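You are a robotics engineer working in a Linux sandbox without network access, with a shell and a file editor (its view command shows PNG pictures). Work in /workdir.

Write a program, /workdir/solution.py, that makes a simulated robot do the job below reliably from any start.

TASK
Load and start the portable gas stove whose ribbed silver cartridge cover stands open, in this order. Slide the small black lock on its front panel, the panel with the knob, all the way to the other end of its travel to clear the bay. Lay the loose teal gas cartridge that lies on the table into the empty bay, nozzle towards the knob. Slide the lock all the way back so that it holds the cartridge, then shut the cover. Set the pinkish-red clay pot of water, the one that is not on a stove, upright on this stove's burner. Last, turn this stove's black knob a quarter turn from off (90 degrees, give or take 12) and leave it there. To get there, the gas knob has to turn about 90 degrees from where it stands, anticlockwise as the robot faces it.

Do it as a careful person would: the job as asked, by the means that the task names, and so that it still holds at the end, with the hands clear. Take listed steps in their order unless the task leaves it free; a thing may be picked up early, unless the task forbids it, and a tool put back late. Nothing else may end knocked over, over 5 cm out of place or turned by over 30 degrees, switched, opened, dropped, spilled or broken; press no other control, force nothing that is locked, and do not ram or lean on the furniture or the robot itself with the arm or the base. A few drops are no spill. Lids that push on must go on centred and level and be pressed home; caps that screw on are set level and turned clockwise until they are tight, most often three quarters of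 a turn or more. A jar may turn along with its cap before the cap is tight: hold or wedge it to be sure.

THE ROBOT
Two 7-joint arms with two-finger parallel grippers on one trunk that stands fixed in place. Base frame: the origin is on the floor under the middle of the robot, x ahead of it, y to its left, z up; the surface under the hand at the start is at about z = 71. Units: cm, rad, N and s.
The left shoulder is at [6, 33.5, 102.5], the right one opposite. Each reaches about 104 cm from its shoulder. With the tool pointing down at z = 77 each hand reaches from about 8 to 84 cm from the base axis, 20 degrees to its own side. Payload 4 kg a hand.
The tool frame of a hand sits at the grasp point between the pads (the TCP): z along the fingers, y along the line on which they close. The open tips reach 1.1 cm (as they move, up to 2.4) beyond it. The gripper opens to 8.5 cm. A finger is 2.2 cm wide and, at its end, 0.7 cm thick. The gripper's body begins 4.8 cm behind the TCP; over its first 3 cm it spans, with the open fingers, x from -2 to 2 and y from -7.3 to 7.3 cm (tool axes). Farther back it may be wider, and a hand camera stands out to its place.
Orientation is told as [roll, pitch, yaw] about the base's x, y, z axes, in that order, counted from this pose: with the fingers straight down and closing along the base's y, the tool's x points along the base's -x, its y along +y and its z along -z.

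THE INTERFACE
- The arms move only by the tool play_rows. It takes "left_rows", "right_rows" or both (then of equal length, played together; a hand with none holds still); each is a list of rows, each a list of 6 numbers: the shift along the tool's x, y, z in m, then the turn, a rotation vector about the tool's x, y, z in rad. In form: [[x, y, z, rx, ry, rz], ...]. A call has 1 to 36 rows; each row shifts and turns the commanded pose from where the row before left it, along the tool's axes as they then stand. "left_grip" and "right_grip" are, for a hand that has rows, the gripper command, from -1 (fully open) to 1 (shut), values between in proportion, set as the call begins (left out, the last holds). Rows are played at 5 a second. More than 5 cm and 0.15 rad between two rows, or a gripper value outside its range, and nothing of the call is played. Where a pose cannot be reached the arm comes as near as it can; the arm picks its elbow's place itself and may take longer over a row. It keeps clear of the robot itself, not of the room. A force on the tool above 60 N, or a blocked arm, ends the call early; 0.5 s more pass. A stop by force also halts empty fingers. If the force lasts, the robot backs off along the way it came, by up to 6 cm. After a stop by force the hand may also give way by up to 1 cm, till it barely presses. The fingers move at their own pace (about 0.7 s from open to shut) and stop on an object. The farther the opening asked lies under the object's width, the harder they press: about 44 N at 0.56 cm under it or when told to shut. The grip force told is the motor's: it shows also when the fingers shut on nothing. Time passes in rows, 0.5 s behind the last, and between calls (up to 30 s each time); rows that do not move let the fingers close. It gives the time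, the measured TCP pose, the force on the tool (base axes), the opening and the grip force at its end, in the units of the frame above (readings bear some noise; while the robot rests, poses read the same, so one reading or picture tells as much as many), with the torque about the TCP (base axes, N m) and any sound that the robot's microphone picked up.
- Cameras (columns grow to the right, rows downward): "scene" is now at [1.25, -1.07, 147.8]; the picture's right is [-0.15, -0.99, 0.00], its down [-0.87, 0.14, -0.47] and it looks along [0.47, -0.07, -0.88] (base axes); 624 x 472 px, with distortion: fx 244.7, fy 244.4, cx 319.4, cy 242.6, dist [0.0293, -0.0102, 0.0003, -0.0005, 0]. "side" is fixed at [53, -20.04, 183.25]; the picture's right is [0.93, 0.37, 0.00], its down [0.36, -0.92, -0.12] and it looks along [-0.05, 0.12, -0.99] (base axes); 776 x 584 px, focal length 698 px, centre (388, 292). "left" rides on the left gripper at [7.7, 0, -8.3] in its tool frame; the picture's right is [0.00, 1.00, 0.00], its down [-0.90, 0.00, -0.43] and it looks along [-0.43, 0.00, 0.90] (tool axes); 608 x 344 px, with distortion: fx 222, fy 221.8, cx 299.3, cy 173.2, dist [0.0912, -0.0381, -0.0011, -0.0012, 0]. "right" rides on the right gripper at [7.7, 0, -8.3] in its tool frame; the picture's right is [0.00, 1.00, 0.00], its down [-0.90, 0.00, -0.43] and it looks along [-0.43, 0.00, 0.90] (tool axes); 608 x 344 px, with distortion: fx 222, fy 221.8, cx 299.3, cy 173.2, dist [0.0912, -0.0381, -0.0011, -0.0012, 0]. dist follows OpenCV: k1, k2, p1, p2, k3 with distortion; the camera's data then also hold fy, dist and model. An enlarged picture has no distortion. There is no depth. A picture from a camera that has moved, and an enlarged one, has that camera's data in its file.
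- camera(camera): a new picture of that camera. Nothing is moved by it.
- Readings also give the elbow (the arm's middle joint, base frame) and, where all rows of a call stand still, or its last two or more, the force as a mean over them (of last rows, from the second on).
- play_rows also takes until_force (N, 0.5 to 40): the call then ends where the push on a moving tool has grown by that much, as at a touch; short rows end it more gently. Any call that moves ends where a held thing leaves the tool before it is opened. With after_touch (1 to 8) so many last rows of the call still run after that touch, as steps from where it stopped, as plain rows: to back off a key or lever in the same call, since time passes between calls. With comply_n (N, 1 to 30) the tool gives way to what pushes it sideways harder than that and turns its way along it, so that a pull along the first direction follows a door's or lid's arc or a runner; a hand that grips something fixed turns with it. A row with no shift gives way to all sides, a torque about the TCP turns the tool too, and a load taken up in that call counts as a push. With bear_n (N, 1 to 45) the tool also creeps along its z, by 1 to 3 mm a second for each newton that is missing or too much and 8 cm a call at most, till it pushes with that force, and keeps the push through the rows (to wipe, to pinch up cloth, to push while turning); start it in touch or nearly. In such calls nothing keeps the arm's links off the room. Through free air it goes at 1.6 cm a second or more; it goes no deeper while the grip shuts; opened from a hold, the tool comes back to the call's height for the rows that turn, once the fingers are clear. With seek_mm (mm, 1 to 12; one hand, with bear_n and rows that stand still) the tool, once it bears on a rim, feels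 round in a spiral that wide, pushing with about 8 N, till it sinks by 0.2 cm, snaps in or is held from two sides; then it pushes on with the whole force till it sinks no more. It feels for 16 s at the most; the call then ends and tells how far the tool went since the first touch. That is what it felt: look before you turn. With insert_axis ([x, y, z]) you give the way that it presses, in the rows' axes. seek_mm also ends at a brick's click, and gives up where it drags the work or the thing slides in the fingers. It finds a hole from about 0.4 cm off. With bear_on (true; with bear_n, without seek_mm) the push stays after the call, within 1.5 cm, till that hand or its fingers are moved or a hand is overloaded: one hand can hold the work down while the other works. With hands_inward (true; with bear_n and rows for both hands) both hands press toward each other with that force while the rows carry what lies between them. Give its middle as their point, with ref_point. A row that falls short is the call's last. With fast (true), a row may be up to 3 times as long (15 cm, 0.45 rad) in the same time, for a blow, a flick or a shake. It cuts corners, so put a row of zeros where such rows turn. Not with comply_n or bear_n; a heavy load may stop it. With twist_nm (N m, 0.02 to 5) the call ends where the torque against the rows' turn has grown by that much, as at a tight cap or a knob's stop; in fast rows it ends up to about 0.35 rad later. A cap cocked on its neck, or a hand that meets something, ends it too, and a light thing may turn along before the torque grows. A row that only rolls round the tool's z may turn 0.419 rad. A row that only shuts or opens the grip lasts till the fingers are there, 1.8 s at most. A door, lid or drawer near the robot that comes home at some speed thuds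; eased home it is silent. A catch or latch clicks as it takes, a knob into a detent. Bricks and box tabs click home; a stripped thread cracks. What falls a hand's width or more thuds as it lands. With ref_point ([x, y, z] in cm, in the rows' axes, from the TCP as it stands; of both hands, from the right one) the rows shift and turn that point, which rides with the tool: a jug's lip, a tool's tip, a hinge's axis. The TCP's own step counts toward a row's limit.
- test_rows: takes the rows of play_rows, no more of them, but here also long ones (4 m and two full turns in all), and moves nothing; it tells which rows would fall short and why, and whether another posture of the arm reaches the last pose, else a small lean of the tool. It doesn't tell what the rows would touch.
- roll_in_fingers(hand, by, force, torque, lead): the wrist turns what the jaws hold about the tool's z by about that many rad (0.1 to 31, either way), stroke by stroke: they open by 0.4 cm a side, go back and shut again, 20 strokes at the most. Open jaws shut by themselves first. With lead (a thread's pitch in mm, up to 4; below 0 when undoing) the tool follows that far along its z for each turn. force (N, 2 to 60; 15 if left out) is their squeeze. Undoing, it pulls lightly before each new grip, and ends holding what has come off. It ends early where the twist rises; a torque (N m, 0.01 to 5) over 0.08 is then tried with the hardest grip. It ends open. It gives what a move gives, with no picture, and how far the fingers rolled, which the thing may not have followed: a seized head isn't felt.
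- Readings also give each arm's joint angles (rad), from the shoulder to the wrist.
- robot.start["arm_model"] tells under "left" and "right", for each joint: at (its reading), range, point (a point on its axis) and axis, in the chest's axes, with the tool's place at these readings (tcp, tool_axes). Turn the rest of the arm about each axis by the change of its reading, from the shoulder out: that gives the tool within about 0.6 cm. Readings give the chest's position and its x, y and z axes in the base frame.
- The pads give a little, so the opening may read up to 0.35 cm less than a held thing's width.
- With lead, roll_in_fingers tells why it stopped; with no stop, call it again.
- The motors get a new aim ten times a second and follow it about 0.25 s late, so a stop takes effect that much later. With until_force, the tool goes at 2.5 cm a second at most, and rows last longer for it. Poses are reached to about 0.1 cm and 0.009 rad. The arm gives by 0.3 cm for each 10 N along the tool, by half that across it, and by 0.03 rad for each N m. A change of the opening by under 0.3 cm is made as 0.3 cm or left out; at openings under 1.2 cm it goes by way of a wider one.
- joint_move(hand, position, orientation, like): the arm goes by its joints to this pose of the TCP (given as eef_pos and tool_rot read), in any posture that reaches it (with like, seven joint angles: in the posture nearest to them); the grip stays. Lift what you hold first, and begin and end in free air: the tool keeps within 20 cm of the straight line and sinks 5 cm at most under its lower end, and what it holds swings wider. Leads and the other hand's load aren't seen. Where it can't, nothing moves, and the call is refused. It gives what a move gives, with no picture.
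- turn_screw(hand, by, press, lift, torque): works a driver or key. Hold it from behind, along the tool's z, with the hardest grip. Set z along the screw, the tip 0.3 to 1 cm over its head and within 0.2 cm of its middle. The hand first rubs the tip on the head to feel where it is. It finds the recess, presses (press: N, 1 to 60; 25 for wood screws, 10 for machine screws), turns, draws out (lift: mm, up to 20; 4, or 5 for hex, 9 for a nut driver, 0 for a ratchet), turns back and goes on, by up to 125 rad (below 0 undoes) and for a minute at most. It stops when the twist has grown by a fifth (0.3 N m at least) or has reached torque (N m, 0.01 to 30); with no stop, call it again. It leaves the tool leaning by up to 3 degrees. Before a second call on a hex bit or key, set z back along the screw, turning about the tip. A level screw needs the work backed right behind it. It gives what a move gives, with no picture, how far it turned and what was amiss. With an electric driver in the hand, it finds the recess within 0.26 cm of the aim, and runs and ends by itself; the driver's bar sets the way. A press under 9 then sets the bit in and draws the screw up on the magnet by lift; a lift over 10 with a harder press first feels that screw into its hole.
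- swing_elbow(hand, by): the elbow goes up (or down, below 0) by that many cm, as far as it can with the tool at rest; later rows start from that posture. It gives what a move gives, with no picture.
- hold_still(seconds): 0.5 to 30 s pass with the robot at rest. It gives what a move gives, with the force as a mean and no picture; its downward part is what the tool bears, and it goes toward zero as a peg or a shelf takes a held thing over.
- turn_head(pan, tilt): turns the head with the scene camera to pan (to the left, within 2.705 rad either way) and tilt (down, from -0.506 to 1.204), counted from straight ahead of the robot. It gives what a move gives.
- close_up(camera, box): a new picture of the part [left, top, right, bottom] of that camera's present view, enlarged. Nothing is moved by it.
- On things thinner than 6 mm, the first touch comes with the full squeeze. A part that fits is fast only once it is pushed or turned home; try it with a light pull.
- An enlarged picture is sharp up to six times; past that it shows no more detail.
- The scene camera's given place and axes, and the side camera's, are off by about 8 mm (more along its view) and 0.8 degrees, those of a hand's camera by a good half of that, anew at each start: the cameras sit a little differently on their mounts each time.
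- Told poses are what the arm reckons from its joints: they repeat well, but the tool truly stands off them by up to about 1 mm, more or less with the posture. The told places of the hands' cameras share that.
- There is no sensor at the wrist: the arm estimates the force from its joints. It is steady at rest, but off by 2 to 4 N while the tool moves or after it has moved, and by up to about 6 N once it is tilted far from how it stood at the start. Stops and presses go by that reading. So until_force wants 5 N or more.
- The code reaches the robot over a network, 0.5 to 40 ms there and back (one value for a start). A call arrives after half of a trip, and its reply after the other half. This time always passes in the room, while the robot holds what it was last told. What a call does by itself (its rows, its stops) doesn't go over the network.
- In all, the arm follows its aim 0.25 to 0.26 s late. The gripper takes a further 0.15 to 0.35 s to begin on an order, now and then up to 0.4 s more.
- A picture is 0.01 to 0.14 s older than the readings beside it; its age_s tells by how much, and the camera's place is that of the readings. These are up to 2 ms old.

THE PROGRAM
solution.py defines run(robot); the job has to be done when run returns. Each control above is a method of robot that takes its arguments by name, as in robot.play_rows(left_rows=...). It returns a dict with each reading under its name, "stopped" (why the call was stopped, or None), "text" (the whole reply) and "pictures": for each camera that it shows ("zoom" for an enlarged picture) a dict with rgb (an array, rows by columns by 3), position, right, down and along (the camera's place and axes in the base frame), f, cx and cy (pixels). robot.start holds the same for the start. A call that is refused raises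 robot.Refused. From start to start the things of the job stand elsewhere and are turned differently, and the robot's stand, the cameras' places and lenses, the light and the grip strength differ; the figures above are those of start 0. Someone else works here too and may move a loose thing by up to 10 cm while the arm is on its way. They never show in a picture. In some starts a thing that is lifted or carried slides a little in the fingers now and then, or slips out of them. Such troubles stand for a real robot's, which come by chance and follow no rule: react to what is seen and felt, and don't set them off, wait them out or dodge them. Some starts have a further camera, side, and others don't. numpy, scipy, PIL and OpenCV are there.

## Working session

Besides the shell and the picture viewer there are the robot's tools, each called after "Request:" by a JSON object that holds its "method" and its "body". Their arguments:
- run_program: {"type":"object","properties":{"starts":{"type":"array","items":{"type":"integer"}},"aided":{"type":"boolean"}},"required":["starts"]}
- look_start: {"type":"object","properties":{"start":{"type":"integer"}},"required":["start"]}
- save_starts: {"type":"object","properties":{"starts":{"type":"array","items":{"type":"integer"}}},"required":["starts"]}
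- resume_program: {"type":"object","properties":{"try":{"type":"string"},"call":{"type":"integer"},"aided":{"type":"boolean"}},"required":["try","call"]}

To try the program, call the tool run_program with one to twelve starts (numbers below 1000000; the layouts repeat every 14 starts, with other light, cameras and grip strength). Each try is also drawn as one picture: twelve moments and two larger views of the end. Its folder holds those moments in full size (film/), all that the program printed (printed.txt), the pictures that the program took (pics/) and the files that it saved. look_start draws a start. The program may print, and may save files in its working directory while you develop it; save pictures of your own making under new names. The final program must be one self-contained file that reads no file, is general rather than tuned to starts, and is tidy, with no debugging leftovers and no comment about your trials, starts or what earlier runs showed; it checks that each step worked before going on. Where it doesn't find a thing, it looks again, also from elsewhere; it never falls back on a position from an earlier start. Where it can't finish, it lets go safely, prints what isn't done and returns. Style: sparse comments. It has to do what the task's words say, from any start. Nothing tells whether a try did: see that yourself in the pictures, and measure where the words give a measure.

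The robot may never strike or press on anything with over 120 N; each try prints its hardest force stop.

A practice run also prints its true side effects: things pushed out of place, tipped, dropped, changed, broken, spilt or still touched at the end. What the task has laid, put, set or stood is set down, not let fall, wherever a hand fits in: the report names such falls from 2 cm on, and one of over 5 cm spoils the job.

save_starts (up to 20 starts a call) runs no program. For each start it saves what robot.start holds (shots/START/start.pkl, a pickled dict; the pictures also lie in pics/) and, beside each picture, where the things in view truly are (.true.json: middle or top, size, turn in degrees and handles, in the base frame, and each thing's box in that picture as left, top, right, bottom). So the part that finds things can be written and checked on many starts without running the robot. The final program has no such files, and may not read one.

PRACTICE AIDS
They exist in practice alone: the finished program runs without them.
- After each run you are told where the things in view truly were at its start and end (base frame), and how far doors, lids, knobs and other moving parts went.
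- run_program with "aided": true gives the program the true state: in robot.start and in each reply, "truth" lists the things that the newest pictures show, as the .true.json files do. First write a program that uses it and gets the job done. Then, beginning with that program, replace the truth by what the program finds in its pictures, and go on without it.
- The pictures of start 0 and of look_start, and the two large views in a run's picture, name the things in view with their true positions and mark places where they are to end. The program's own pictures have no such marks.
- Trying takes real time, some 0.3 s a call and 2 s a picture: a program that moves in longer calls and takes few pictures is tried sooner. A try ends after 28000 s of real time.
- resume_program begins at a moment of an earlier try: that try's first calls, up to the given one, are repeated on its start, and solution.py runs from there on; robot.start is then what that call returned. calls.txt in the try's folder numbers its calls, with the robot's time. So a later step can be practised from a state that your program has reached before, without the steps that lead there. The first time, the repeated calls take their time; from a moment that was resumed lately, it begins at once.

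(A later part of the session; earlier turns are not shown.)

```bash
cd /workdir && sed -n 520,780p src/b_act.py; cat src/z_dev.py; cat exp.sh; cat dev/scen.py; cat dev/drop.py
```

```text
        self.taken_from = None
        self.arm.move(at(*3 * upward) @ self.arm.pose, speed=4, until_force=10)
        self.arm.reach(at(*12 * upward) @ goal, speed=12)

    def cartridge_seated(self):
        seat = self.stove @ at(*BAY_MIDDLE) @ turn("z", 180)
        pose, support = fit_pose([(self.overview, label_ends)], seat, [1, 0.3, 0, 0, 0, 1])
        return support > 0.65 and distance(pose, seat) < 1.0

    def load_cartridge(self):
        for _ in range(14):
            with self.attempt():
                cartridge = self.find_cartridge()
                if cartridge is not None and not self.lies_well(cartridge):
                    self.shift_cartridge(cartridge)
                elif self.cover_shut():
                    self.open_cover()
                elif cartridge is None:
                    raise Unfinished("the cartridge was not found")
                elif self.take_cartridge(cartridge):
                    self.lay_cartridge()
            self.inspect()
            if self.cartridge_seated():
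                return
        raise Unfinished("the cartridge does not lie in the bay")

    # ---- the cover

    def cover_shut(self):
        angle = cover_angle(self.overview, self.stove)
        return angle is not None and angle < 8

    def open_cover(self):
        """Should something knock the cover shut, a fingertip pressed on its front edge lifts it."""
        def lifting(angle, gap=0.0):
            point = moved(cover_frame(angle), (-11.3, 1.5, COVER_TOP + gap))
            return by_tips(self.stove @ at(*point) @ turn("x", angle / 2) @ DOWN, 0)

        self.travel(lifting(0, 1.3), opening=0)
        self.arm.move(lifting(0, -0.8), speed=2, until_force=5)
        self.arm.play([STILL] * 3, bear_n=4)
        for angles in (np.zeros(9), np.linspace(0, 6, 11), np.linspace(6, 80, 37)):
            path = [lifting(angle) for angle in angles]
            self.arm.play(rows_along(path), bear_n=6, insert_axis=[-1, 0, 0])
            if distance(self.arm.pose, path[-1]) > 1.6:
                break
        self.arm.move(self.arm.pose @ at(1), self.arm.pose @ at(1, 0, -6), speed=6)

    def shut_cover(self):
        def pushing(angle, gap):
            point = moved(cover_frame(angle), (HINGE[0], 0.83, COVER_TOP + gap))
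            return by_tips(self.stove @ at(*point) @ turn("x", 25 + 0.15 * angle) @ DOWN, 0)

        for attempt in range(3):
            self.travel(pushing(COVER_OPEN, 2.5), opening=0)
            arc = [pushing(angle, 0.5) for angle in range(COVER_OPEN, 9, -10)]
            self.arm.move(*arc, speed=7, until_force=12)
            self.arm.move(pushing(-4 - 2 * attempt, 0.5), speed=3, until_force=6)
            self.inspect()
            if self.cover_shut():
                return
        raise Unfinished("the cover is not shut")

    # ---- the pot

    def see_pot(self, view, near, span):
        guess = spot_pot(view, near, span)
        if guess is None:
            return None
        fits = [fit_pose([(view, pot_outline)], guess @ turn("z", yaw), [1.5, 1.5, 0.05, 0, 0, 15],
                         reaches=(12, 6, 3)) for yaw in range(0, 180, 20)]
        pose, support = max(fits, key=lambda entry: entry[1])
        return pose if support > 0.55 else None

    def view_pot(self, foot):
        return self.see_pot(self.look_from(viewpoint(foot + (4, 0, POT_RIM), 35)), foot, 16)

    def find_pot(self):
        for view in self.survey():
            guess = spot_pot(view, (60, -10, self.table), 48)
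            pose = None if guess is None else self.view_pot(guess[:3, 3])
            if pose is not None:
                return pose
        raise Unfinished("the pot was not found")

    def pot_still_there(self, pot):
        pose, support = fit_pose([(self.look(), pot_outline)], pot, [1, 1, 0.05, 0, 0, 2],
                                 reaches=(16, 8, 4))
        return support > 0.4 and distance(pose, pot) < 1.2

    def pot_in_hand(self, held):
        """How the pot has shifted in the fingers since it was held so, in the tool frame, or None."""
        if not self.arm.holding:
            return None
        change, support = fit([(self.look(), pot_outline)], lambda x, view: view.tool @ nudge(x) @ held,
                              [0.5, 0.15, 0.7, 6, 4, 2], reaches=(24, 12, 6, 3))
        return nudge(change) if support > 0.4 else None

    def clearance(self, points):
        """How far these points lie from the stove, seen from above."""
        local = moved(inv(self.stove), points)[..., :2]
        return norm(local - local.clip((GUARD_X[0], HINGE[1]), (GUARD_X[1], GUARD_Y[1])), axis=-1)

    def free_bearings(self, pot):
        """The sides of the pot where the hand has room; on the burner that is the guard's corner."""
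        if pot[2, 3] > self.table + 5:
            return heading(self.stove[:, 0]) + np.arange(-145, -124, 5)
        bearings = np.arange(-220, -59, 10)
        return bearings[self.clearance(pot[:3, 3] + 16 * around_z(bearings)) > 6]

    def take_pot(self, pot, grip):
        self.travel(back(grip, 9), opening=POT_OPENING)
        if not self.pot_still_there(pot):
            return False
        if not self.arm.move(grip, speed=6, until_force=9) or not self.pot_still_there(pot):
            self.arm.move(back(grip, 9), speed=12)
            return False
        self.arm.grip(0)
        self.taken_from = grip, POT_OPENING
        return True

    def tow_pot(self, pot):
        """The shoulder cannot lift the pot at full stretch; this slides it nearer over the table."""
        ticks = np.arange(-36, 37)
        shifts = grid(ticks, ticks, [0]).reshape(-1, 3)
        ways = pot[:3, 3] + np.linspace(0, 1, 12)[:, None, None] * shifts
        room = self.clearance(ways)
        good = (outreach(ways[-1]) < LIFTING_RANGE - 4) & (room[-1] > 17) & (room >= room[0].clip(0, 15)).all(0)
        shift = at(*min(shifts[good], key=norm, default=(0, -10, 0)))
        for _, grip in pot_grips(pot, self.free_bearings(pot), 1.5, range(-30, 46, 15))[:8]:
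            if self.arm.can_reach(back(grip, 9), grip, shift @ grip):
                break
        else:
            raise Unfinished("the pot is out of reach")
        if self.take_pot(pot, grip):
            self.arm.move(shift @ grip, speed=7)
            self.let_go()

    def carry_pot(self, pot):
        burner = moved(self.stove, BURNER)
        height = self.table + GUARD_TOP + 3.5
        for bearing, grip in pot_grips(pot, self.free_bearings(pot), 3.0, range(-30, 31, 15))[:8]:
            corner = heading(self.stove[:, 0]) + np.clip(bearing, -140, -130)
            goal = at(*burner) @ turn("z", corner - bearing + heading(pot[:, 0]))
            route = [(at(z=2) @ pot, 3), (raised(pot, height), 9), (raised(goal, height), 13),
                     (at(z=3) @ goal, 6)]
            held = inv(grip) @ pot
            if self.arm.can_reach(back(grip, 9), grip, *[pose @ inv(held) for pose, _ in route],
                                  goal @ inv(held)):
                break
        else:
            raise Unfinished("the pot is out of reach")
        if not self.take_pot(pot, grip):
            return
        slid = np.eye(4)
        for index, (pose, speed) in enumerate(route):
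            self.arm.reach(pose @ inv(slid @ held), speed=speed)
            seen = self.pot_in_hand(held)
            slid = slid if seen is None else seen
            if index < 2 and (seen is None or norm(slid[:3, 3]) > 0.9):
                self.taken_from = pot @ inv(slid @ held), POT_OPENING
                return
        if self.arm.lower(at(z=-0.3) @ goal @ inv(slid @ held), speed=2, until_force=11):
            self.let_go()

    def set_pot(self):
        burner, pot = moved(self.stove, BURNER), None
        for _ in range(8):
            pot = self.find_pot() if pot is None else pot
            if outreach(pot[:3, 3]) > LIFTING_RANGE:
                with self.attempt():
                    self.tow_pot(pot)
                pot = None
                continue
            with self.attempt():
                self.carry_pot(pot)
            pot = self.view_pot(burner)
            if pot is not None and norm(pot[:3, 3] - burner) < 1.5:
                return
        raise Unfinished("the pot does not stand on the burner")

    # ---- the knob

    def read_knob(self):
        view = self.view_from_front()
        return knob_angle(view, self.stove)

    def holding_knob(self, angle):
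        fin = self.stove @ knob_frame(angle - 90) @ at(-15.4) @ turn("y", -15) @ DOWN
        return by_tips(fin @ at(z=1.3), KNOB_LENGTH)

    def push_knob(self, start):
        """The hand cannot follow the whole turn; a fingertip first tips the fin nearly level."""
        def pushing(angle, gap=0.6):
            point = moved(knob_frame(angle), (-15.6, -gap, 1.7))
            return by_tips(self.stove @ at(*point) @ turn("yx", [-15, 5]) @ DOWN @ at(y=-0.65), 0)

        self.travel(back(pushing(start, 1.5), 5), opening=0)
        if self.arm.move(pushing(start, 1.5), speed=6, until_force=8):
            self.arm.move(*[pushing(angle) for angle in np.linspace(start, 81, 9)], speed=4)
        self.arm.move(at(z=2) @ self.arm.pose, back(self.holding_knob(77), 4), speed=10)

    def twist_knob(self, angle):
        """Holds the fin by its ends, turns it through the igniter and back to a quarter turn."""
        if self.arm.move(self.holding_knob(angle), speed=6, until_force=10):
            self.arm.grip(0)
            if abs(self.arm.opening - KNOB_LENGTH) < 0.5:
                self.arm.move(self.holding_knob(97), self.holding_knob(92), speed=5)
            self.arm.grip(5.8)
        self.arm.move(back(self.arm.pose, 6), speed=8)

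    def light(self):
        angle = self.read_knob()
        for _ in range(4):
            if angle is not None:
                if angle < 62:
                    self.push_knob(max(angle, 0))
                else:
                    self.travel(back(self.holding_knob(angle), 4))
                self.arm.grip(5.8)
                angle = knob_angle(self.look(), self.stove)
                if angle is not None and angle >= 62:
                    self.twist_knob(angle)
            angle = self.read_knob()
            if angle is not None and abs(angle - 90) < 7 and self.burning():
                return
        raise Unfinished("the stove is not lit with its knob at a quarter turn")

    def burning(self):
        flame = moved(self.stove, (-3, BURNER[1], 8.5))
        for slant in (54, 50):
            view = self.look_from(aimed(flame, 33, slant, heading(self.stove[:, 0])))
            if flame_seen(view, self.stove) > 10:
                return True
        return False

    def stand_clear(self):
        if self.taken_from is not None:
            self.put_back()
        self.arm.move(raised(self.arm.pose, self.table + CLEAR_HEIGHT))
        self.arm.move(RIGHT_ASIDE, opening=WIDE_OPEN)


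def run(robot):
    job = Job(robot)
    steps = [("find the stove", job.prepare),
             ("slide the lock clear", lambda: job.slide_lock(LOCK_CLEAR)),
             ("lay the cartridge in the bay", job.load_cartridge),
             ("slide the lock back", lambda: job.slide_lock(LOCK_HOLDING)),
             ("shut the cover", job.shut_cover),
             ("set the pot on the burner", job.set_pot),
             ("turn the knob", job.light)]
    try:
        while steps:
            steps[0][1]()
            steps.pop(0)
        print("Done.")
    except (Unfinished, robot.Refused) as trouble:
        print(f"Stopped: {trouble}. Not done: {', '.join(name for name, _ in steps)}.")
    job.stand_clear()


# ======== development harness
import pickle as _pk, sys as _sys, functools as _ft, os as _os
_LOG=[]; _T=[0]; _N=[0]; _TR={}
def _say(*a): _LOG.append('%5.1f #%d '%(_T[0],_N[0])+' '.join(str(x) for x in a))
def _f(x):
    if isinstance(x,np.ndarray) and x.shape==(4,4):
        return '[%.2f %.2f %.2f | %.1f %.1f %.1f]'%(*x[:3,3],*Rotation.from_matrix(x[:3,:3]).as_euler('xyz',degrees=True))
    if isinstance(x,np.ndarray): return str(np.round(x,2).tolist())
    if isinstance(x,(tuple,list)): return '('+' '.join(_f(y) for y in x)+')'
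    if isinstance(x,(float,np.floating)): return '%.2f'%x
    return str(x)
_D=[0]
def _wrap(f,name,quiet=False):
    @_ft.wraps(f)
    def g(*a,**k):
        if quiet: _D[0]+=1
        try: r=f(*a,**k)
        finally:
            if quiet: _D[0]-=1
        if _D[0]==0: _say(name,_f(r))
        return r
    return g
for _n in ('fit_pose',): globals()[_n]=_wrap(globals()[_n],_n)
for _n in ('mount_by_pads','fit_stove_and_mount','lock_place','cover_angle','knob_angle','flame_seen'): globals()[_n]=_wrap(globals()[_n],_n,True)
for _n in ('see_cartridge','see_pot','pot_in_hand'): setattr(Job,_n,_wrap(getattr(Job,_n),_n,True))
for _n in [n for n in vars(Job) if not n.startswith('_') and n not in('look','travel','look_from','survey','see_pot','pot_in_hand','clearance','hindrance','view_from_above','view_from_front','attempt','free_bearings','holding_knob','see_cartridge','still_there')]: setattr(Job,_n,_wrap(getattr(Job,_n),'== '+_n))
class _Rec:
    def __init__(s,r): s._r=r; s.start=s._strip(r.start); s.Refused=r.Refused; s.calls=[('start',{},r.start)]
    def _strip(s,d): return {k:v for k,v in d.items() if k!='truth'}
    def __getattr__(s,n):
        def g(**k):
            _N[0]+=1
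            try: d=getattr(s._r,n)(**k)
            except s.Refused as e:
                s.calls.append((n,k,{'refused':str(e)})); _say('REFUSED',n,e); raise
            s.calls.append((n,k,d)); _T[0]=d.get('clock',_T[0])
            if n=='play_rows' and 'right_rows' in k:
                x=[l for l in d['text'].split('\n') if 'heard' in l or 'out of reach' in l]
                _say('  rows',len(k['right_rows']),{a:b for a,b in k.items() if a!='right_rows'} or '',d['right_eef_pos'],'F',d['right_contact_force'],'w',d['right_gripper_width'],'q',np.round(d['right_joint angles'],1).tolist(),(d['stopped'] or '')[:90],*x)
            elif n=='test_rows':
                if 'short' in d['text']: _say('  TEST',d['text'][:250])
            elif n=='camera':
                t=d.get('truth') or []
                _say('  camera',k['camera'],*['%s=%s'%(o['name'].split()[-1],o['now'] if 'now' in o else (o.get('centre'),o.get('yaw'),o.get('tilt'))) for o in t if o['name'] in('cartridge lock','gas cartridge','cartridge cover','clay pot','gas knob','wind guard') and _TR.get(o['name'])!=(_TR.update({o['name']:(v:=(o.get('now'),o.get('centre'),o.get('yaw')))}) or v)])
            elif n!='play_rows': _say('  '+n,k)
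            return s._strip(d)
        return g
_run=run
def run(robot):
    rec=_Rec(robot)
    try: _run(rec)
    finally:
        open('log.txt','w').write('\n'.join(_LOG)+'\n'); _pk.dump(rec.calls,open('calls.pkl','wb'))
# exp.sh file : experiment on top of the sources; file defines main(job, arm, robot)
cd /workdir; cat src/a_see.py src/b_act.py > solution.py
cat >> solution.py <<'P'
def run(robot):
    job=Job(robot); main(job,job.arm,robot)
def truth(robot,name):
    for c in ('scene','right','side'):
        try: t=robot._r.camera(camera=c)['truth']
        except Exception: continue
        o=[o for o in t if o['name']==name]
        if o: return o[0]
def tell(arm,tag=''):
    d=arm.reading; print(tag,d['clock'],d['right_eef_pos'],d['right_tool_rot'],'F',d['right_contact_force'],'M',d['right_moment'],'w',d['right_gripper_width'],d['right_joint angles'],(d['stopped'] or '')[:60])
P
cat $1 src/z_dev.py >> solution.py
class Enough(Exception): pass
def main(job,arm,robot):
    job.prepare()
    state={'k':0,'fresh':False}; todo=list(SCEN)
    find=job.find_cartridge; real=job.lay_cartridge
    def counted():
        state['k']+=1
        o=truth(robot,'gas cartridge'); c=truth(robot,'cartridge cover')
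        print('  ->',o and (moved(inv(job.stove),o['centre']).round(1).tolist(),o['yaw'],o['tilt']),'cover',c and c['now'],'#',_N[0])
        if state['k']>8: raise Enough()
        return find()
    job.find_cartridge=counted
    def lay():
        print('   taken at attempt',state['k']); state['k']=0
        if not todo: return real()
        x,y,z,yaw,pitch,roll,shut=todo.pop(0)
        if shut:
            grip=job.taken_from; job.put_back(); job.shut_cover()
            if x is None: return
            c=find(); job.take_cartridge(c)
        goal=job.stove@at(x,y,z)@turn('z',yaw)@turn('y',-pitch)@turn('x',roll)@turn('z',180)@CARTRIDGE_GRIP
        arm.reach(raised(arm.pose,job.table+26),raised(goal,job.table+26),speed=15); arm.move(goal,speed=8,until_force=8)
        arm.grip(7.2); job.taken_from=None
        arm.move(back(arm.pose,6))
        print('drop at',(x,y,z,yaw,pitch,roll,shut))
    job.lay_cartridge=lay
    for _ in range(4):
        try: job.load_cartridge(); print('seated'); return
        except Enough: print('FAILED'); return
        except Unfinished as e:
            if 'does not lie' not in str(e): print('FAILED',e); return
class Enough(Exception): pass
def main(job,arm,robot):
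    rng=np.random.default_rng(SEED)
    job.prepare()
    state={'n':0,'k':0}
    find=job.find_cartridge
    def counted():
        state['k']+=1
        if state['fresh']:
            state['fresh']=False
            o=truth(robot,'gas cartridge'); c=truth(robot,'cartridge cover')
            print('  ->',o and (moved(inv(job.stove),o['centre']).round(1).tolist(),o['yaw'],o['tilt']),'cover',c and c['now'],'#',_N[0])
        return find()
    job.find_cartridge=counted; state['fresh']=False
    def lay():
        print('   taken at attempt',state['k']); state['k']=0; state['n']+=1
        if state['n']>DROPS: raise Enough()
        laid = (job.stove @ at(-9.1, -0.3, 4.2) @ turn("y", -12) @ turn("x", 20) @ turn("z", 180) @ at(-CARTRIDGE_HALF))
        upward = job.stove[:3, :3] @ (0, -0.2, 1)
        path=[arm.pose]
        for a,b in legs(arm.pose,[raised(arm.pose,job.table+CLEAR_HEIGHT),at(*15*upward)@laid@CARTRIDGE_GRIP,at(*8*upward)@laid@CARTRIDGE_GRIP]): path+=eased(a,b,15)
        rows=rows_along(path)
        cut=int(np.clip(len(rows)-rng.integers(*RANGE),1,len(rows)-1))
        for f in range(0,cut,36): arm.play(rows[f:min(cut,f+36)])
        p=(inv(job.stove)@arm.pose)[:3,3]
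        arm.play(rows[cut:cut+3]+[[0.]*6]*2,rng.choice([6.5,6.8,WIDE_OPEN])); job.taken_from=None
        arm.grip(WIDE_OPEN)
        print(state['n'],'drop at',p.round(1)); state['fresh']=True
    job.lay_cartridge=lay
    for _ in range(4):
        try: job.load_cartridge(); print('seated'); return
        except Enough: job.put_back(); return
        except Unfinished as e:
            if state['k']>8 or 'does not lie' not in str(e): print('FAILED',e); return
```

```bash
cd /workdir && ls runs | tail -20; ls runs/041_start7; cat runs/041_start7/printed.txt | head -60; X='camera' ./lg 041 '#9[5-9] ' 150
```

```text
028_start102
028_start103
028_start104
028_start105
028_start106
028_start107
028_start108
029_start101
030_start101
031_start101
032_start101
033_start7
034_start7
035_start7
036_start7
037_start7
038_start7
039_start7
040_start7
041_start7
calls.pkl
calls.txt
film
film.png
log.txt
pics
printed.txt
solution.py
  -> ([0.9, -21.3, 3.2], -90.0, 90) cover 100.0 # 23
Interrupted: stopped in row 4 (right hand): the held thing left the tool; the commanded pose is now the measured one
  -> ([0.9, -21.7, 3.3], -90.0, 90) cover 100.0 # 40
Interrupted: stopped in row 4 (right hand): the held thing left the tool; the commanded pose is now the measured one
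  -> ([0.9, -21.3, 3.2], -90.0, 90) cover 100.0 # 57
  -> ([2.0, -22.9, 3.2], -85.0, 90) cover 100.0 # 75
   taken at attempt 4
  -> ([2.0, -22.9, 3.2], -85.0, 90) cover -0.0 # 103
  -> ([2.0, -22.9, 3.2], -85.0, 90) cover 100.0 # 120
  -> ([-6.2, -24.3, 3.3], -83.0, 90) cover 100.0 # 136
   taken at attempt 3
drop at (2, 0.5, 13.5, 0, 0, 15, 1)
  -> ([2.2, 1.3, 12.2], -85.0, 90) cover -0.0 # 180
  -> ([1.9, -23.1, 3.2], -86.0, 90) cover -0.0 # 213
  -> ([1.9, -24.8, 3.2], -85.0, 90) cover -0.0 # 231
  -> ([2.0, -25.0, 3.2], -85.0, 90) cover -0.0 # 248
  -> ([2.0, -25.7, 3.2], -85.0, 90) cover -0.0 # 265
  -> ([2.2, -26.1, 3.2], -85.0, 90) cover -0.0 # 282
  -> ([2.2, -26.6, 3.2], -85.0, 90) cover -0.0 # 299
  -> ([2.3, -27.0, 3.2], -85.0, 90) cover -0.0 # 324
  -> ([2.4, -38.0, 3.3], 95.0, 90) cover 57.5 # 341
FAILED
173.1 #95   rows 22 {uf: 12} [51.26, 3.02, 83.53] F [0.0, -1.1, -1.4] w 0.0  heard: thud
174.9 #96   rows 6 {uf: 6} [51.08, 4.38, 82.34] F [-1.1, -1.9, 0.5] w 0.0 
176.6 #97   rows 6  [51.05, 4.41, 94.02] F [0.2, -0.7, -1.8] w 0.0 
178.4 #99   rows 6 {g -1.0} [39.88, 6.36, 96.04] F [-0.5, -0.5, -0.8] w 8.51 
178.4 #100 fit_pose ([50.02 4.23 71.03 | 0.0 0.0 4.9] 1.00)
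178.4 #100 == inspect None
178.4 #100 cover_angle 0.78
178.4 #100 == cover_shut True
178.4 #100 == shut_cover None
179.5 #102   rows 2 {g -1.0} [39.92, 6.38, 96.02] F [-0.9, 0.4, -0.8] w 8.51 
179.5 #103 fit_pose ([50.03 4.22 71.03 | 0.0 0.0 4.8] 1.00)
179.5 #103 == inspect None
179.5 #103 fit_pose ([51.16 4.27 76.18 | 0.0 0.0 -175.3] 0.00)
179.5 #103 == cartridge_seated False
183.7 #105   rows 13 {g -1.0} [59.65, -18.72, 94.21] F [-1.9, -0.5, -0.8] w 8.51 
183.7 #106 see_pot None
183.7 #106 see_cartridge ([56.46 -18.27 74.17 | 0.0 0.0 5.1] 1.00)
183.7 #106 see_cartridge ([56.46 -18.27 74.17 | 0.0 0.0 5.1] 1.00)
183.7 #106 see_cartridge ([58.77 -18.06 74.24 | 0.0 0.0 5.4] 0.73)
183.7 #106 == view_cartridge [53.91 -18.50 74.17 | 0.0 0.0 -174.9]
183.7 #106 == find_cartridge [53.91 -18.50 74.17 | 0.0 0.0 -174.9]
183.7 #107 == lies_well True
183.7 #107 cover_angle 0.94
183.7 #107 == cover_shut True
187.3 #109   rows 13 {g 1.0} [38.74, 4.9, 93.91] F [-1.5, -0.4, 0.1] w 0.0 
188.9 #110   rows 5  [38.73, 4.78, 83.69] F [0.6, 1.1, 0.6] w 0.0 
191.1 #111   rows 10 {uf: 5} [38.81, 4.75, 82.29] F [0.0, 0.2, -0.8] w 0.0 STOP 9 touch
192.3 #112   rows 3 {'bear_n': 4} [38.82, 4.76, 82.28] F [-0.7, -1.1, 4.5] w 0.0 
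194.4 #113   rows 8 {'bear_n': 6, 'insert_axis': [-1, 0, 0]} [39.23, 4.85, 82.28] F [-5.1, -1.2, 5.6] w 0.0 
197.0 #114   rows 10 {'bear_n': 6, 'insert_axis': [-1, 0, 0]} [39.31, 4.32, 82.52] F [-6.6, 0.7, -0.4] w 0.0 
204.8 #115   rows 36 {'bear_n': 6, 'insert_axis': [-1, 0, 0]} [40.15, -6.02, 83.04] F [-5.3, -2.2, -2.2] w 0.0 
207.6 #116   rows 11  [39.79, -10.0, 87.72] F [-0.6, -1.2, -0.2] w 0.0 
207.6 #116 == open_cover None
208.9 #117   rows 4  [39.79, -10.02, 94.03] F [0.2, -1.9, -0.5] w 0.0 
211.3 #119   rows 9 {g -1.0} [39.95, 6.41, 95.99] F [2.0, -1.3, 0.3] w 8.51 
211.3 #120 fit_pose ([50.11 4.26 71.03 | 0.0 0.0 4.9] 1.00)
211.3 #120 == inspect None
211.3 #120 fit_pose ([52.65 4.20 76.18 | 0.0 0.0 -175.5] 0.07)
211.3 #120 == cartridge_seated False
215.2 #122   rows 13 {g -1.0} [59.51, -18.81, 94.27] F [-0.6, 0.1, -0.6] w 8.51 
215.2 #123 see_pot None
215.2 #123 see_cartridge ([56.49 -18.26 74.19 | 0.0 0.0 5.1] 1.00)
215.2 #123 see_cartridge ([56.49 -18.26 74.18 | 0.0 0.0 5.1] 1.00)
215.2 #123 see_cartridge ([58.79 -18.05 74.24 | 0.0 0.0 5.4] 0.72)
215.2 #123 == view_cartridge [53.94 -18.49 74.19 | 0.0 0.0 -174.9]
215.2 #123 == find_cartridge [53.94 -18.49 74.19 | 0.0 0.0 -174.9]
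215.2 #124 == lies_well True
215.2 #124 cover_angle None
215.2 #124 == cover_shut False
215.2 #124 lock_place 9.60
215.2 #124 == slide_lock None
217.0 #126   rows 4 {g -1.0} [61.71, -17.74, 94.11] F [0.5, 0.0, -0.6] w 8.51 
218.5 #127   rows 5  [61.67, -17.82, 85.44] F [0.5, -0.8, -1.2] w 8.51 
218.5 #128 fit_pose ([53.97 -18.53 74.21 | 0.0 0.0 -174.8] 1.00)
218.5 #128 == cartridge_still_there [53.97 -18.53 74.21 | 0.0 0.0 -174.8]
223.5 #129   rows 11 {uf: 10} [61.76, -17.84, 75.52] F [-0.7, -0.6, -1.1] w 8.51 
225.2 #130   rows 1 {g 1.0} [61.76, -17.84, 75.53] F [-0.8, -0.5, -1.1] w 0.0 
225.2 #130 == grasp_cartridge False
225.2 #130 == take_cartridge False
227.0 #131   rows 1 {g -1.0} [61.76, -17.84, 75.53] F [-0.6, -0.5, -1.1] w 8.48 
229.3 #132   rows 9  [61.79, -17.86, 84.49] F [0.6, -1.0, -2.4] w 8.48 
229.3 #132 == let_go None
229.3 #132 == put_back None
230.9 #133   rows 5  [61.72, -17.87, 94.08] F [0.3, -0.7, 0.1] w 8.48 
234.0 #135   rows 13 {g -1.0} [39.91, 6.41, 96.05] F [0.2, 0.4, 0.0] w 8.48 
234.0 #136 fit_pose ([50.11 4.22 71.03 | 0.0 0.0 5.0] 1.00)
234.0 #136 == inspect None
234.0 #136 fit_pose ([51.26 4.28 76.18 | 0.0 0.0 -175.3] 0.05)
234.0 #136 == cartridge_seated False
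237.8 #138   rows 12 {g -1.0} [50.6, -19.82, 94.3] F [-0.9, 0.7, 0.1] w 8.48 
237.8 #139 see_pot None
237.8 #139 see_cartridge ([48.47 -20.11 74.18 | 0.0 0.0 7.2] 1.00)
237.8 #139 see_cartridge ([48.47 -20.11 74.18 | 0.0 0.0 7.2] 1.00)
237.8 #139 see_cartridge ([50.79 -19.81 74.21 | 0.0 0.0 7.3] 0.68)
237.8 #139 == view_cartridge [45.93 -20.44 74.18 | 0.0 0.0 -172.8]
237.8 #139 == find_cartridge [45.93 -20.44 74.18 | 0.0 0.0 -172.8]
237.8 #140 == lies_well True
237.8 #140 cover_angle None
237.8 #140 == cover_shut False
237.8 #140 lock_place 9.55
237.8 #140 == slide_lock None
239.6 #142   rows 4 {g -1.0} [53.63, -19.43, 94.02] F [0.3, -0.6, -1.3] w 8.48 
241.1 #143   rows 5  [53.65, -19.55, 85.46] F [1.2, -1.6, -1.1] w 8.48 
241.1 #144 fit_pose ([45.99 -20.42 74.19 | 0.0 0.0 -172.7] 1.00)
241.1 #144 == cartridge_still_there [45.99 -20.42 74.19 | 0.0 0.0 -172.7]
246.1 #145   rows 11 {uf: 10} [53.72, -19.34, 75.56] F [-0.9, -1.6, -1.2] w 8.48 
248.0 #146   rows 1 {g 1.0} [53.82, -19.37, 75.5] F [-0.8, -1.6, -0.2] w 6.57 
248.0 #146 == grasp_cartridge True
249.3 #147   rows 4  [53.86, -19.36, 78.58] F [1.7, -1.5, -2.4] w 6.47 
249.3 #148 fit_pose ([46.19 -20.22 75.68 | 0.1 12.8 -173.4] 1.00)
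249.3 #148 == cartridge_in_hand [7.72 0.08 2.88 | 179.9 -12.7 0.5]
249.3 #148 == take_cartridge True
251.8 #149   rows 8 {uf: 10} [53.66, -19.47, 75.38] F [0.1, 0.2, 3.7] w 6.44 
253.3 #150   rows 1 {g -1.0} [53.62, -19.47, 75.39] F [0.2, 0.4, -0.3] w 8.48 
255.7 #151   rows 9  [53.65, -19.46, 84.16] F [-0.4, 0.2, -0.9] w 8.48 
255.7 #151 == let_go None
255.7 #151 == put_back None
257.2 #152   rows 5  [53.59, -19.46, 93.97] F [-0.3, -0.1, -1.6] w 8.48 
259.8 #154   rows 10 {g 1.0} [52.27, -9.52, 94.13] F [-0.7, -1.9, -1.2] w 0.0 
261.6 #155   rows 6  [52.21, -9.34, 80.76] F [-1.1, -2.3, 0.0] w 0.0 
267.8 #156   rows 22 {uf: 12} [51.18, 2.99, 83.44] F [0.0, -1.6, -0.8] w 0.0  heard: thud
269.6 #157   rows 6 {uf: 6} [51.15, 4.38, 82.34] F [-0.4, -1.3, 0.5] w 0.0 
271.3 #158   rows 6  [51.13, 4.42, 94.02] F [-0.4, -1.8, -0.5] w 0.0 
273.1 #160   rows 6 {g -1.0} [39.87, 6.35, 95.98] F [-0.6, 0.5, -0.6] w 8.51 
273.1 #161 fit_pose ([50.04 4.24 71.03 | 0.0 0.0 5.0] 1.00)
273.1 #161 == inspect None
273.1 #161 cover_angle 0.65
273.1 #161 == cover_shut True
273.1 #161 == shut_cover None
276.8 #163   rows 12 {g -1.0} [50.01, -19.94, 94.32] F [-0.2, -0.9, -0.5] w 8.51 
276.8 #164 see_pot None
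276.8 #164 see_cartridge ([48.23 -20.16 74.18 | 0.0 0.0 7.8] 1.00)
276.8 #164 see_cartridge ([48.23 -20.16 74.17 | 0.0 0.0 7.8] 1.00)
276.8 #164 see_cartridge ([50.57 -19.84 74.22 | 0.0 0.0 7.9] 0.67)
276.8 #164 == view_cartridge [45.69 -20.51 74.18 | 0.0 0.0 -172.2]
276.8 #164 == find_cartridge [45.69 -20.51 74.18 | 0.0 0.0 -172.2]
276.8 #164 lock_place 9.60
276.8 #164 == slide_lock None
278.5 #166   rows 4 {g -1.0} [53.44, -19.45, 94.07] F [-0.2, -1.1, -2.3] w 8.51 
280.0 #167   rows 5  [53.42, -19.42, 85.42] F [0.8, -0.5, -1.9] w 8.51 
280.0 #168 fit_pose ([45.78 -20.52 74.16 | 0.0 0.0 -172.2] 1.00)
280.0 #168 == cartridge_still_there [45.78 -20.52 74.16 | 0.0 0.0 -172.2]
285.1 #169   rows 11 {uf: 10} [53.55, -19.45, 75.43] F [0.0, -0.7, -0.4] w 8.51 
286.7 #170   rows 1 {g 1.0} [53.56, -19.45, 75.45] F [-0.1, -0.7, -0.2] w 6.44 
286.7 #170 == grasp_cartridge True
288.1 #171   rows 4  [53.57, -19.47, 78.49] F [-0.4, 0.3, -2.2] w 6.44 
288.1 #172 fit_pose ([45.78 -20.56 77.23 | -0.2 0.5 -171.9] 1.00)
288.1 #172 == cartridge_in_hand [7.88 -0.03 1.18 | 180.0 0.1 -0.3]
288.1 #172 == take_cartridge True
293.7 #173   rows 25  [59.98, 5.22, 96.82] F [-0.5, -1.0, -3.6] w 6.44 
299.1 #174   rows 12 {uf: 8} [59.78, 5.13, 85.8] F [-0.7, -1.2, -4.4] w 6.44 
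300.5 #175   rows 1 {g -0.69} [59.82, 5.15, 85.77] F [-0.7, -0.9, -1.3] w 7.19 
301.9 #176   rows 4  [59.94, 3.63, 91.61] F [0.5, -0.1, -1.4] w 7.19 
302.8 #177   rows 2  [59.91, 3.57, 94.03] F [-1.4, -0.2, -1.0] w 7.19 
305.2 #179   rows 9 {g -1.0} [39.86, 6.38, 96.01] F [1.0, 0.1, -0.1] w 8.48 
305.2 #180 fit_pose ([50.05 4.20 71.03 | 0.0 0.0 4.9] 1.00)
305.2 #180 == inspect None
305.2 #180 fit_pose ([51.42 4.36 76.18 | 0.0 0.0 -175.2] 0.10)
305.2 #180 == cartridge_seated False
307.9 #182   rows 7 {g -1.0} [53.54, 3.82, 99.68] F [0.3, -0.7, 0.0] w 8.48 
307.9 #183 see_pot None
307.9 #183 see_cartridge ([54.78 6.10 82.99 | 0.0 -1.5 4.4] 1.00)
307.9 #183 see_cartridge ([55.43 8.59 74.22 | 0.0 0.0 5.2] 0.56)
307.9 #183 see_cartridge ([54.79 6.11 82.99 | 0.0 -1.7 4.4] 1.00)
307.9 #183 see_cartridge ([54.78 6.10 83.01 | 0.0 -1.5 4.4] 1.00)
307.9 #183 see_cartridge ([50.48 5.80 82.74 | 0.0 -2.7 4.5] 0.52)
307.9 #183 see_cartridge ([54.78 6.10 83.00 | 0.0 -1.5 4.5] 1.00)
307.9 #183 see_cartridge ([54.77 6.10 83.02 | -0.0 -1.4 4.5] 1.00)
307.9 #183 see_cartridge ([50.45 5.79 82.79 | -0.0 -2.5 4.6] 0.52)
307.9 #183 see_cartridge ([55.41 6.35 82.20 | 0.0 10.1 7.1] 0.73)
```

```bash
cd /workdir && X='see_cartridge\|see_pot\|view_cart' ./lg 041 '#21[3-9] ' 170
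```

```text
354.6 #213   camera right
354.6 #213 fit_pose ([50.62 4.76 71.03 | 0.0 0.0 0.6] 0.80)
354.6 #213 == inspect None
354.6 #213 fit_pose ([51.23 4.30 76.19 | 0.0 0.0 -175.1] 0.00)
354.6 #213 == cartridge_seated False
354.6 #214   camera scene
358.8 #216   rows 11 {g -1.0} [54.81, -14.54, 94.32] F [-1.0, 0.1, -0.9] w 8.51 
358.8 #217   camera right
358.8 #217 == find_cartridge [54.09 -19.63 74.23 | 0.0 0.0 -174.1]
358.8 #218 == lies_well True
358.8 #218 cover_angle None
358.8 #218 == cover_shut False
358.8 #218 lock_place 9.55
358.8 #218 == slide_lock None
360.7 #220   rows 4 {g -1.0} [61.81, -18.85, 94.04] F [-1.0, -1.2, -0.3] w 8.51 
362.2 #221   rows 5  [61.88, -18.85, 85.49] F [0.5, 0.5, -0.3] w 8.51 
362.2 #222   camera right
362.2 #222 fit_pose ([54.05 -19.17 74.22 | 0.0 0.0 -174.5] 0.50)
362.2 #222 == cartridge_still_there [54.05 -19.17 74.22 | 0.0 0.0 -174.5]
367.3 #223   rows 11 {uf: 10} [61.81, -18.41, 75.62] F [-0.4, 0.2, -0.6] w 8.51 
372.8 #224   rows 1 {g 1.0} [61.89, -18.38, 75.98] F [-0.6, 0.0, 6.9] w 7.13 
372.8 #224 == grasp_cartridge False
372.8 #224 == take_cartridge False
374.0 #225   rows 3 {uf: 10} [61.96, -18.45, 76.3] F [-2.2, 0.2, 6.9] w 6.86 STOP 3 touch
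375.6 #226   rows 1 {g -1.0} [61.96, -18.48, 76.22] F [-0.6, 0.2, 0.5] w 8.51 
378.0 #227   rows 9  [61.91, -18.44, 84.97] F [-0.6, 0.1, -0.4] w 8.51 
378.0 #227 == let_go None
378.0 #227 == put_back None
379.5 #228   rows 5  [61.97, -18.36, 94.07] F [-0.1, 1.4, -0.7] w 8.51 
382.7 #230   rows 13 {g -1.0} [40.04, 6.43, 95.94] F [-1.0, -1.1, -2.1] w 8.51 
382.7 #231   camera right cartridge=([54.2, -20.3, 74.2], -85.0, 90) guard=([50.9, -5.2, 80.1], -85.0, 29)
382.7 #231 fit_pose ([50.51 4.81 71.03 | 0.0 0.0 0.1] 0.79)
382.7 #231 == inspect None
382.7 #231 fit_pose ([51.23 4.30 76.19 | 0.0 0.0 -175.1] 0.00)
382.7 #231 == cartridge_seated False
386.6 #233   rows 13 {g -1.0} [59.75, -20.56, 94.25] F [-0.6, -0.4, -0.9] w 8.51 
386.6 #234   camera right
386.6 #234 == find_cartridge [54.15 -20.19 74.22 | 0.0 0.0 -175.3]
386.6 #235 == lies_well True
386.6 #235 cover_angle None
386.6 #235 == cover_shut False
386.6 #235 lock_place 9.60
386.6 #235 == slide_lock None
388.4 #237   rows 4 {g -1.0} [61.91, -19.52, 94.07] F [0.7, -0.3, -1.0] w 8.51 
390.0 #238   rows 5  [62.0, -19.58, 85.48] F [0.8, -0.2, -2.2] w 8.51 
390.0 #239   camera right
390.0 #239 fit_pose ([54.13 -20.22 74.36 | 0.0 0.0 -175.1] 0.99)
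390.0 #239 == cartridge_still_there [54.13 -20.22 74.36 | 0.0 0.0 -175.1]
394.9 #240   rows 11 {uf: 10} [61.84, -19.47, 75.69] F [0.0, 0.3, -1.2] w 8.51 
400.5 #241   rows 1 {g 1.0} [61.92, -19.46, 76.06] F [-0.6, -0.8, 3.7] w 6.96 
400.5 #241 == grasp_cartridge False
400.5 #241 == take_cartridge False
401.7 #242   rows 3 {uf: 10} [61.94, -19.59, 76.07] F [-0.1, -3.9, 0.1] w 6.96 STOP 3 touch
402.8 #243   rows 1 {g -1.0} [62.03, -19.4, 76.06] F [1.0, -0.6, -1.4] w 8.51 
405.2 #244   rows 9  [61.97, -19.52, 85.07] F [-0.5, -1.2, -2.5] w 8.51 
405.2 #244 == let_go None
405.2 #244 == put_back None
406.7 #245   rows 5  [61.97, -19.43, 93.99] F [0.7, -1.1, -0.8] w 8.51 
410.1 #247   rows 14 {g -1.0} [39.95, 6.27, 95.97] F [-1.3, -0.5, -0.7] w 8.51 
410.1 #248   camera right cartridge=([54.3, -20.5, 74.2], -85.0, 90) guard=([51.1, -5.9, 79.9], -85.0, 28)
410.1 #248 fit_pose ([50.49 4.75 71.03 | 0.0 0.0 0.3] 0.81)
410.1 #248 == inspect None
410.1 #248 fit_pose ([51.23 4.30 76.19 | 0.0 0.0 -175.1] 0.00)
410.1 #248 == cartridge_seated False
414.5 #250   rows 15 {g -1.0} [61.38, -23.9, 94.34] F [-0.7, 2.2, -1.2] w 8.51 
414.5 #251   camera right
414.5 #251 == find_cartridge [54.22 -20.41 74.19 | 0.0 0.0 -175.1]
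414.5 #251 == lies_well False
414.5 #251 cover_angle None
414.5 #251 == cover_shut False
416.8 #254   rows 4 {g -1.0} [54.21, -20.43, 94.01] F [-0.3, -0.4, -1.3] w 8.51 
418.3 #255   rows 5  [54.2, -20.34, 84.49] F [-0.3, -0.1, -1.3] w 8.51 
418.3 #256   camera right
418.3 #256 fit_pose ([54.26 -20.44 74.17 | 0.0 0.0 -174.9] 0.64)
418.3 #256 == cartridge_still_there [54.26 -20.44 74.17 | 0.0 0.0 -174.9]
423.4 #257   rows 11 {uf: 10} [54.22, -20.42, 74.52] F [0.2, 0.2, 0.0] w 8.51 
428.9 #258   rows 1 {g 1.0} [54.33, -20.43, 74.85] F [-1.8, -1.1, 4.9] w 7.42 
428.9 #258 == grasp_cartridge False
428.9 #258 == shift_cartridge None
430.1 #259   rows 3 {uf: 10} [54.42, -20.64, 74.94] F [-0.2, -3.9, 3.2] w 7.36 STOP 3 touch
431.8 #260   rows 1 {g -1.0} [54.41, -20.63, 74.96] F [0.9, -0.1, -1.6] w 8.51 
434.2 #261   rows 9  [54.34, -20.62, 83.87] F [-1.3, -1.6, -0.8] w 8.51 
434.2 #261 == let_go None
434.2 #261 == put_back None
435.7 #262   rows 5  [54.33, -20.6, 93.99] F [0.3, -1.3, -0.3] w 8.51 
438.7 #264   rows 12 {g -1.0} [40.0, 6.39, 95.94] F [-1.2, 0.3, -0.1] w 8.51 
438.7 #265   camera right cartridge=([54.4, -21.2, 74.2], -85.0, 90) guard=([51.3, -6.6, 79.7], -85.0, 27)
438.7 #265 fit_pose ([50.44 4.77 71.03 | 0.0 0.0 0.4] 0.80)
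438.7 #265 == inspect None
438.7 #265 fit_pose ([51.23 4.30 76.19 | 0.0 0.0 -175.1] 0.00)
438.7 #265 == cartridge_seated False
443.0 #267   rows 15 {g -1.0} [62.19, -25.03, 94.26] F [-1.4, 0.1, 0.5] w 8.51 
443.0 #268   camera right
443.0 #268 == find_cartridge [54.40 -21.12 74.19 | 0.0 0.0 -175.0]
443.0 #269 == lies_well True
443.0 #269 cover_angle None
443.0 #269 == cover_shut False
443.0 #269 lock_place 9.55
443.0 #269 == slide_lock None
445.0 #271   rows 4 {g -1.0} [62.19, -20.39, 94.02] F [-0.2, -0.2, 0.1] w 8.51 
446.6 #272   rows 5  [62.16, -20.52, 85.48] F [-0.9, -0.1, 0.0] w 8.51 
446.6 #273   camera right
446.6 #273 fit_pose ([54.48 -21.17 74.17 | 0.0 0.0 -175.0] 0.60)
446.6 #273 == cartridge_still_there [54.48 -21.17 74.17 | 0.0 0.0 -175.0]
451.6 #274   rows 11 {uf: 10} [62.15, -20.46, 75.46] F [-1.2, -1.6, -1.9] w 8.51 
457.1 #275   rows 1 {g 1.0} [62.27, -20.52, 75.61] F [-1.2, -2.0, 1.2] w 7.13 
457.1 #275 == grasp_cartridge False
457.1 #275 == take_cartridge False
458.1 #276   rows 2 {uf: 10} [62.28, -20.49, 75.61] F [-2.4, -3.3, 8.9] w 7.13 
460.1 #277   rows 1 {g -1.0} [62.29, -20.59, 75.67] F [-1.0, -1.3, -0.9] w 8.51 
462.4 #278   rows 9  [62.19, -20.34, 84.11] F [0.4, 1.0, -0.5] w 8.51 
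462.4 #278 == let_go None
462.4 #278 == put_back None
463.9 #279   rows 5  [62.21, -20.33, 94.0] F [-0.6, -0.2, 0.2] w 8.51 
467.3 #281   rows 14 {g -1.0} [39.96, 6.42, 96.09] F [-0.9, 0.4, -1.1] w 8.51 
467.3 #282   camera right cartridge=([54.6, -21.6, 74.2], -85.0, 90) guard=([51.5, -6.9, 79.6], -85.0, 26)
467.3 #282 fit_pose ([50.46 4.78 71.03 | 0.0 0.0 0.3] 0.79)
467.3 #282 == inspect None
467.3 #282 fit_pose ([51.23 4.30 76.19 | 0.0 0.0 -175.1] 0.00)
467.3 #282 == cartridge_seated False
471.8 #284   rows 15 {g -1.0} [62.0, -25.33, 94.01] F [-0.6, -0.6, 1.1] w 8.51 
471.8 #285   camera right
471.8 #285 == find_cartridge [54.51 -21.53 74.17 | 0.0 0.0 -175.2]
471.8 #286 == lies_well True
471.8 #286 cover_angle None
471.8 #286 == cover_shut False
471.8 #286 lock_place 9.55
471.8 #286 == slide_lock None
473.9 #288   rows 4 {g -1.0} [62.29, -20.84, 94.04] F [-1.7, -2.0, -0.2] w 8.51 
475.4 #289   rows 5  [62.27, -20.96, 85.45] F [-0.2, 0.3, -0.5] w 8.51 
475.4 #290   camera right
475.4 #290 fit_pose ([54.62 -21.56 74.15 | 0.0 0.0 -175.2] 0.60)
475.4 #290 == cartridge_still_there [54.62 -21.56 74.15 | 0.0 0.0 -175.2]
480.4 #291   rows 11 {uf: 10} [62.36, -20.95, 75.38] F [-1.3, 1.0, 0.0] w 8.51 
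486.0 #292   rows 1 {g 1.0} [62.44, -20.91, 75.64] F [-0.4, 0.1, 4.3] w 7.13 
486.0 #292 == grasp_cartridge False
486.0 #292 == take_cartridge False
486.9 #293   rows 2 {uf: 10} [62.44, -20.88, 75.64] F [-2.6, 0.4, 11.3] w 7.13 
488.9 #294   rows 1 {g -1.0} [62.44, -21.08, 75.66] F [-1.4, -0.4, -0.6] w 8.51 
491.3 #295   rows 9  [62.32, -20.85, 83.97] F [-0.2, 0.2, -1.2] w 8.51 
491.3 #295 == let_go None
491.3 #295 == put_back None
492.8 #296   rows 5  [62.24, -20.74, 94.04] F [0.5, 0.3, -1.6] w 8.51 
496.2 #298   rows 14 {g -1.0} [39.99, 6.33, 95.87] F [0.5, 0.1, -1.2] w 8.51 
496.2 #299   camera right cartridge=([54.6, -22.1, 74.2], -85.0, 90) guard=([51.6, -7.4, 79.5], -85.0, 25)
496.2 #299 fit_pose ([50.45 4.70 71.03 | 0.0 0.0 0.3] 0.81)
496.2 #299 == inspect None
496.2 #299 fit_pose ([51.23 4.30 76.19 | 0.0 0.0 -175.1] 0.00)
496.2 #299 == cartridge_seated False
500.5 #301   rows 15 {g -1.0} [61.82, -25.93, 94.07] F [-0.9, 0.5, 0.2] w 8.51 
500.5 #302   camera right
500.5 #302 == find_cartridge [54.59 -22.12 74.14 | 0.0 0.0 -174.7]
500.5 #302 == lies_well False
500.5 #302 cover_angle None
500.5 #302 == cover_shut False
502.9 #305   rows 4 {g -1.0} [54.58, -22.07, 94.08] F [-0.4, 0.6, -2.2] w 8.51 
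504.4 #306   rows 5  [54.58, -22.12, 84.44] F [0.8, 0.2, -2.1] w 8.51 
504.4 #307   camera right
504.4 #307 fit_pose ([54.63 -22.10 74.19 | 0.0 0.0 -175.0] 0.64)
504.4 #307 == cartridge_still_there [54.63 -22.10 74.19 | 0.0 0.0 -175.0]
509.5 #308   rows 11 {uf: 10} [54.75, -22.07, 74.5] F [0.4, 0.3, -0.9] w 8.51 
515.0 #309   rows 1 {g 1.0} [54.83, -21.97, 74.8] F [0.7, 1.5, 2.7] w 7.36 
515.0 #309 == grasp_cartridge False
515.0 #309 == shift_cartridge None
516.2 #310   rows 3 {uf: 10} [54.82, -22.02, 74.83] F [0.7, -2.1, 0.7] w 7.33 STOP 3 touch
517.4 #311   rows 1 {g -1.0} [54.82, -21.97, 74.78] F [-0.3, -0.3, -1.4] w 8.48 
519.7 #312   rows 9  [54.83, -22.13, 83.81] F [0.2, 0.5, -2.9] w 8.48 
519.7 #312 == let_go None
519.7 #312 == put_back None
521.2 #313   rows 5  [54.79, -22.0, 94.05] F [-2.2, 0.0, -1.0] w 8.48 
```

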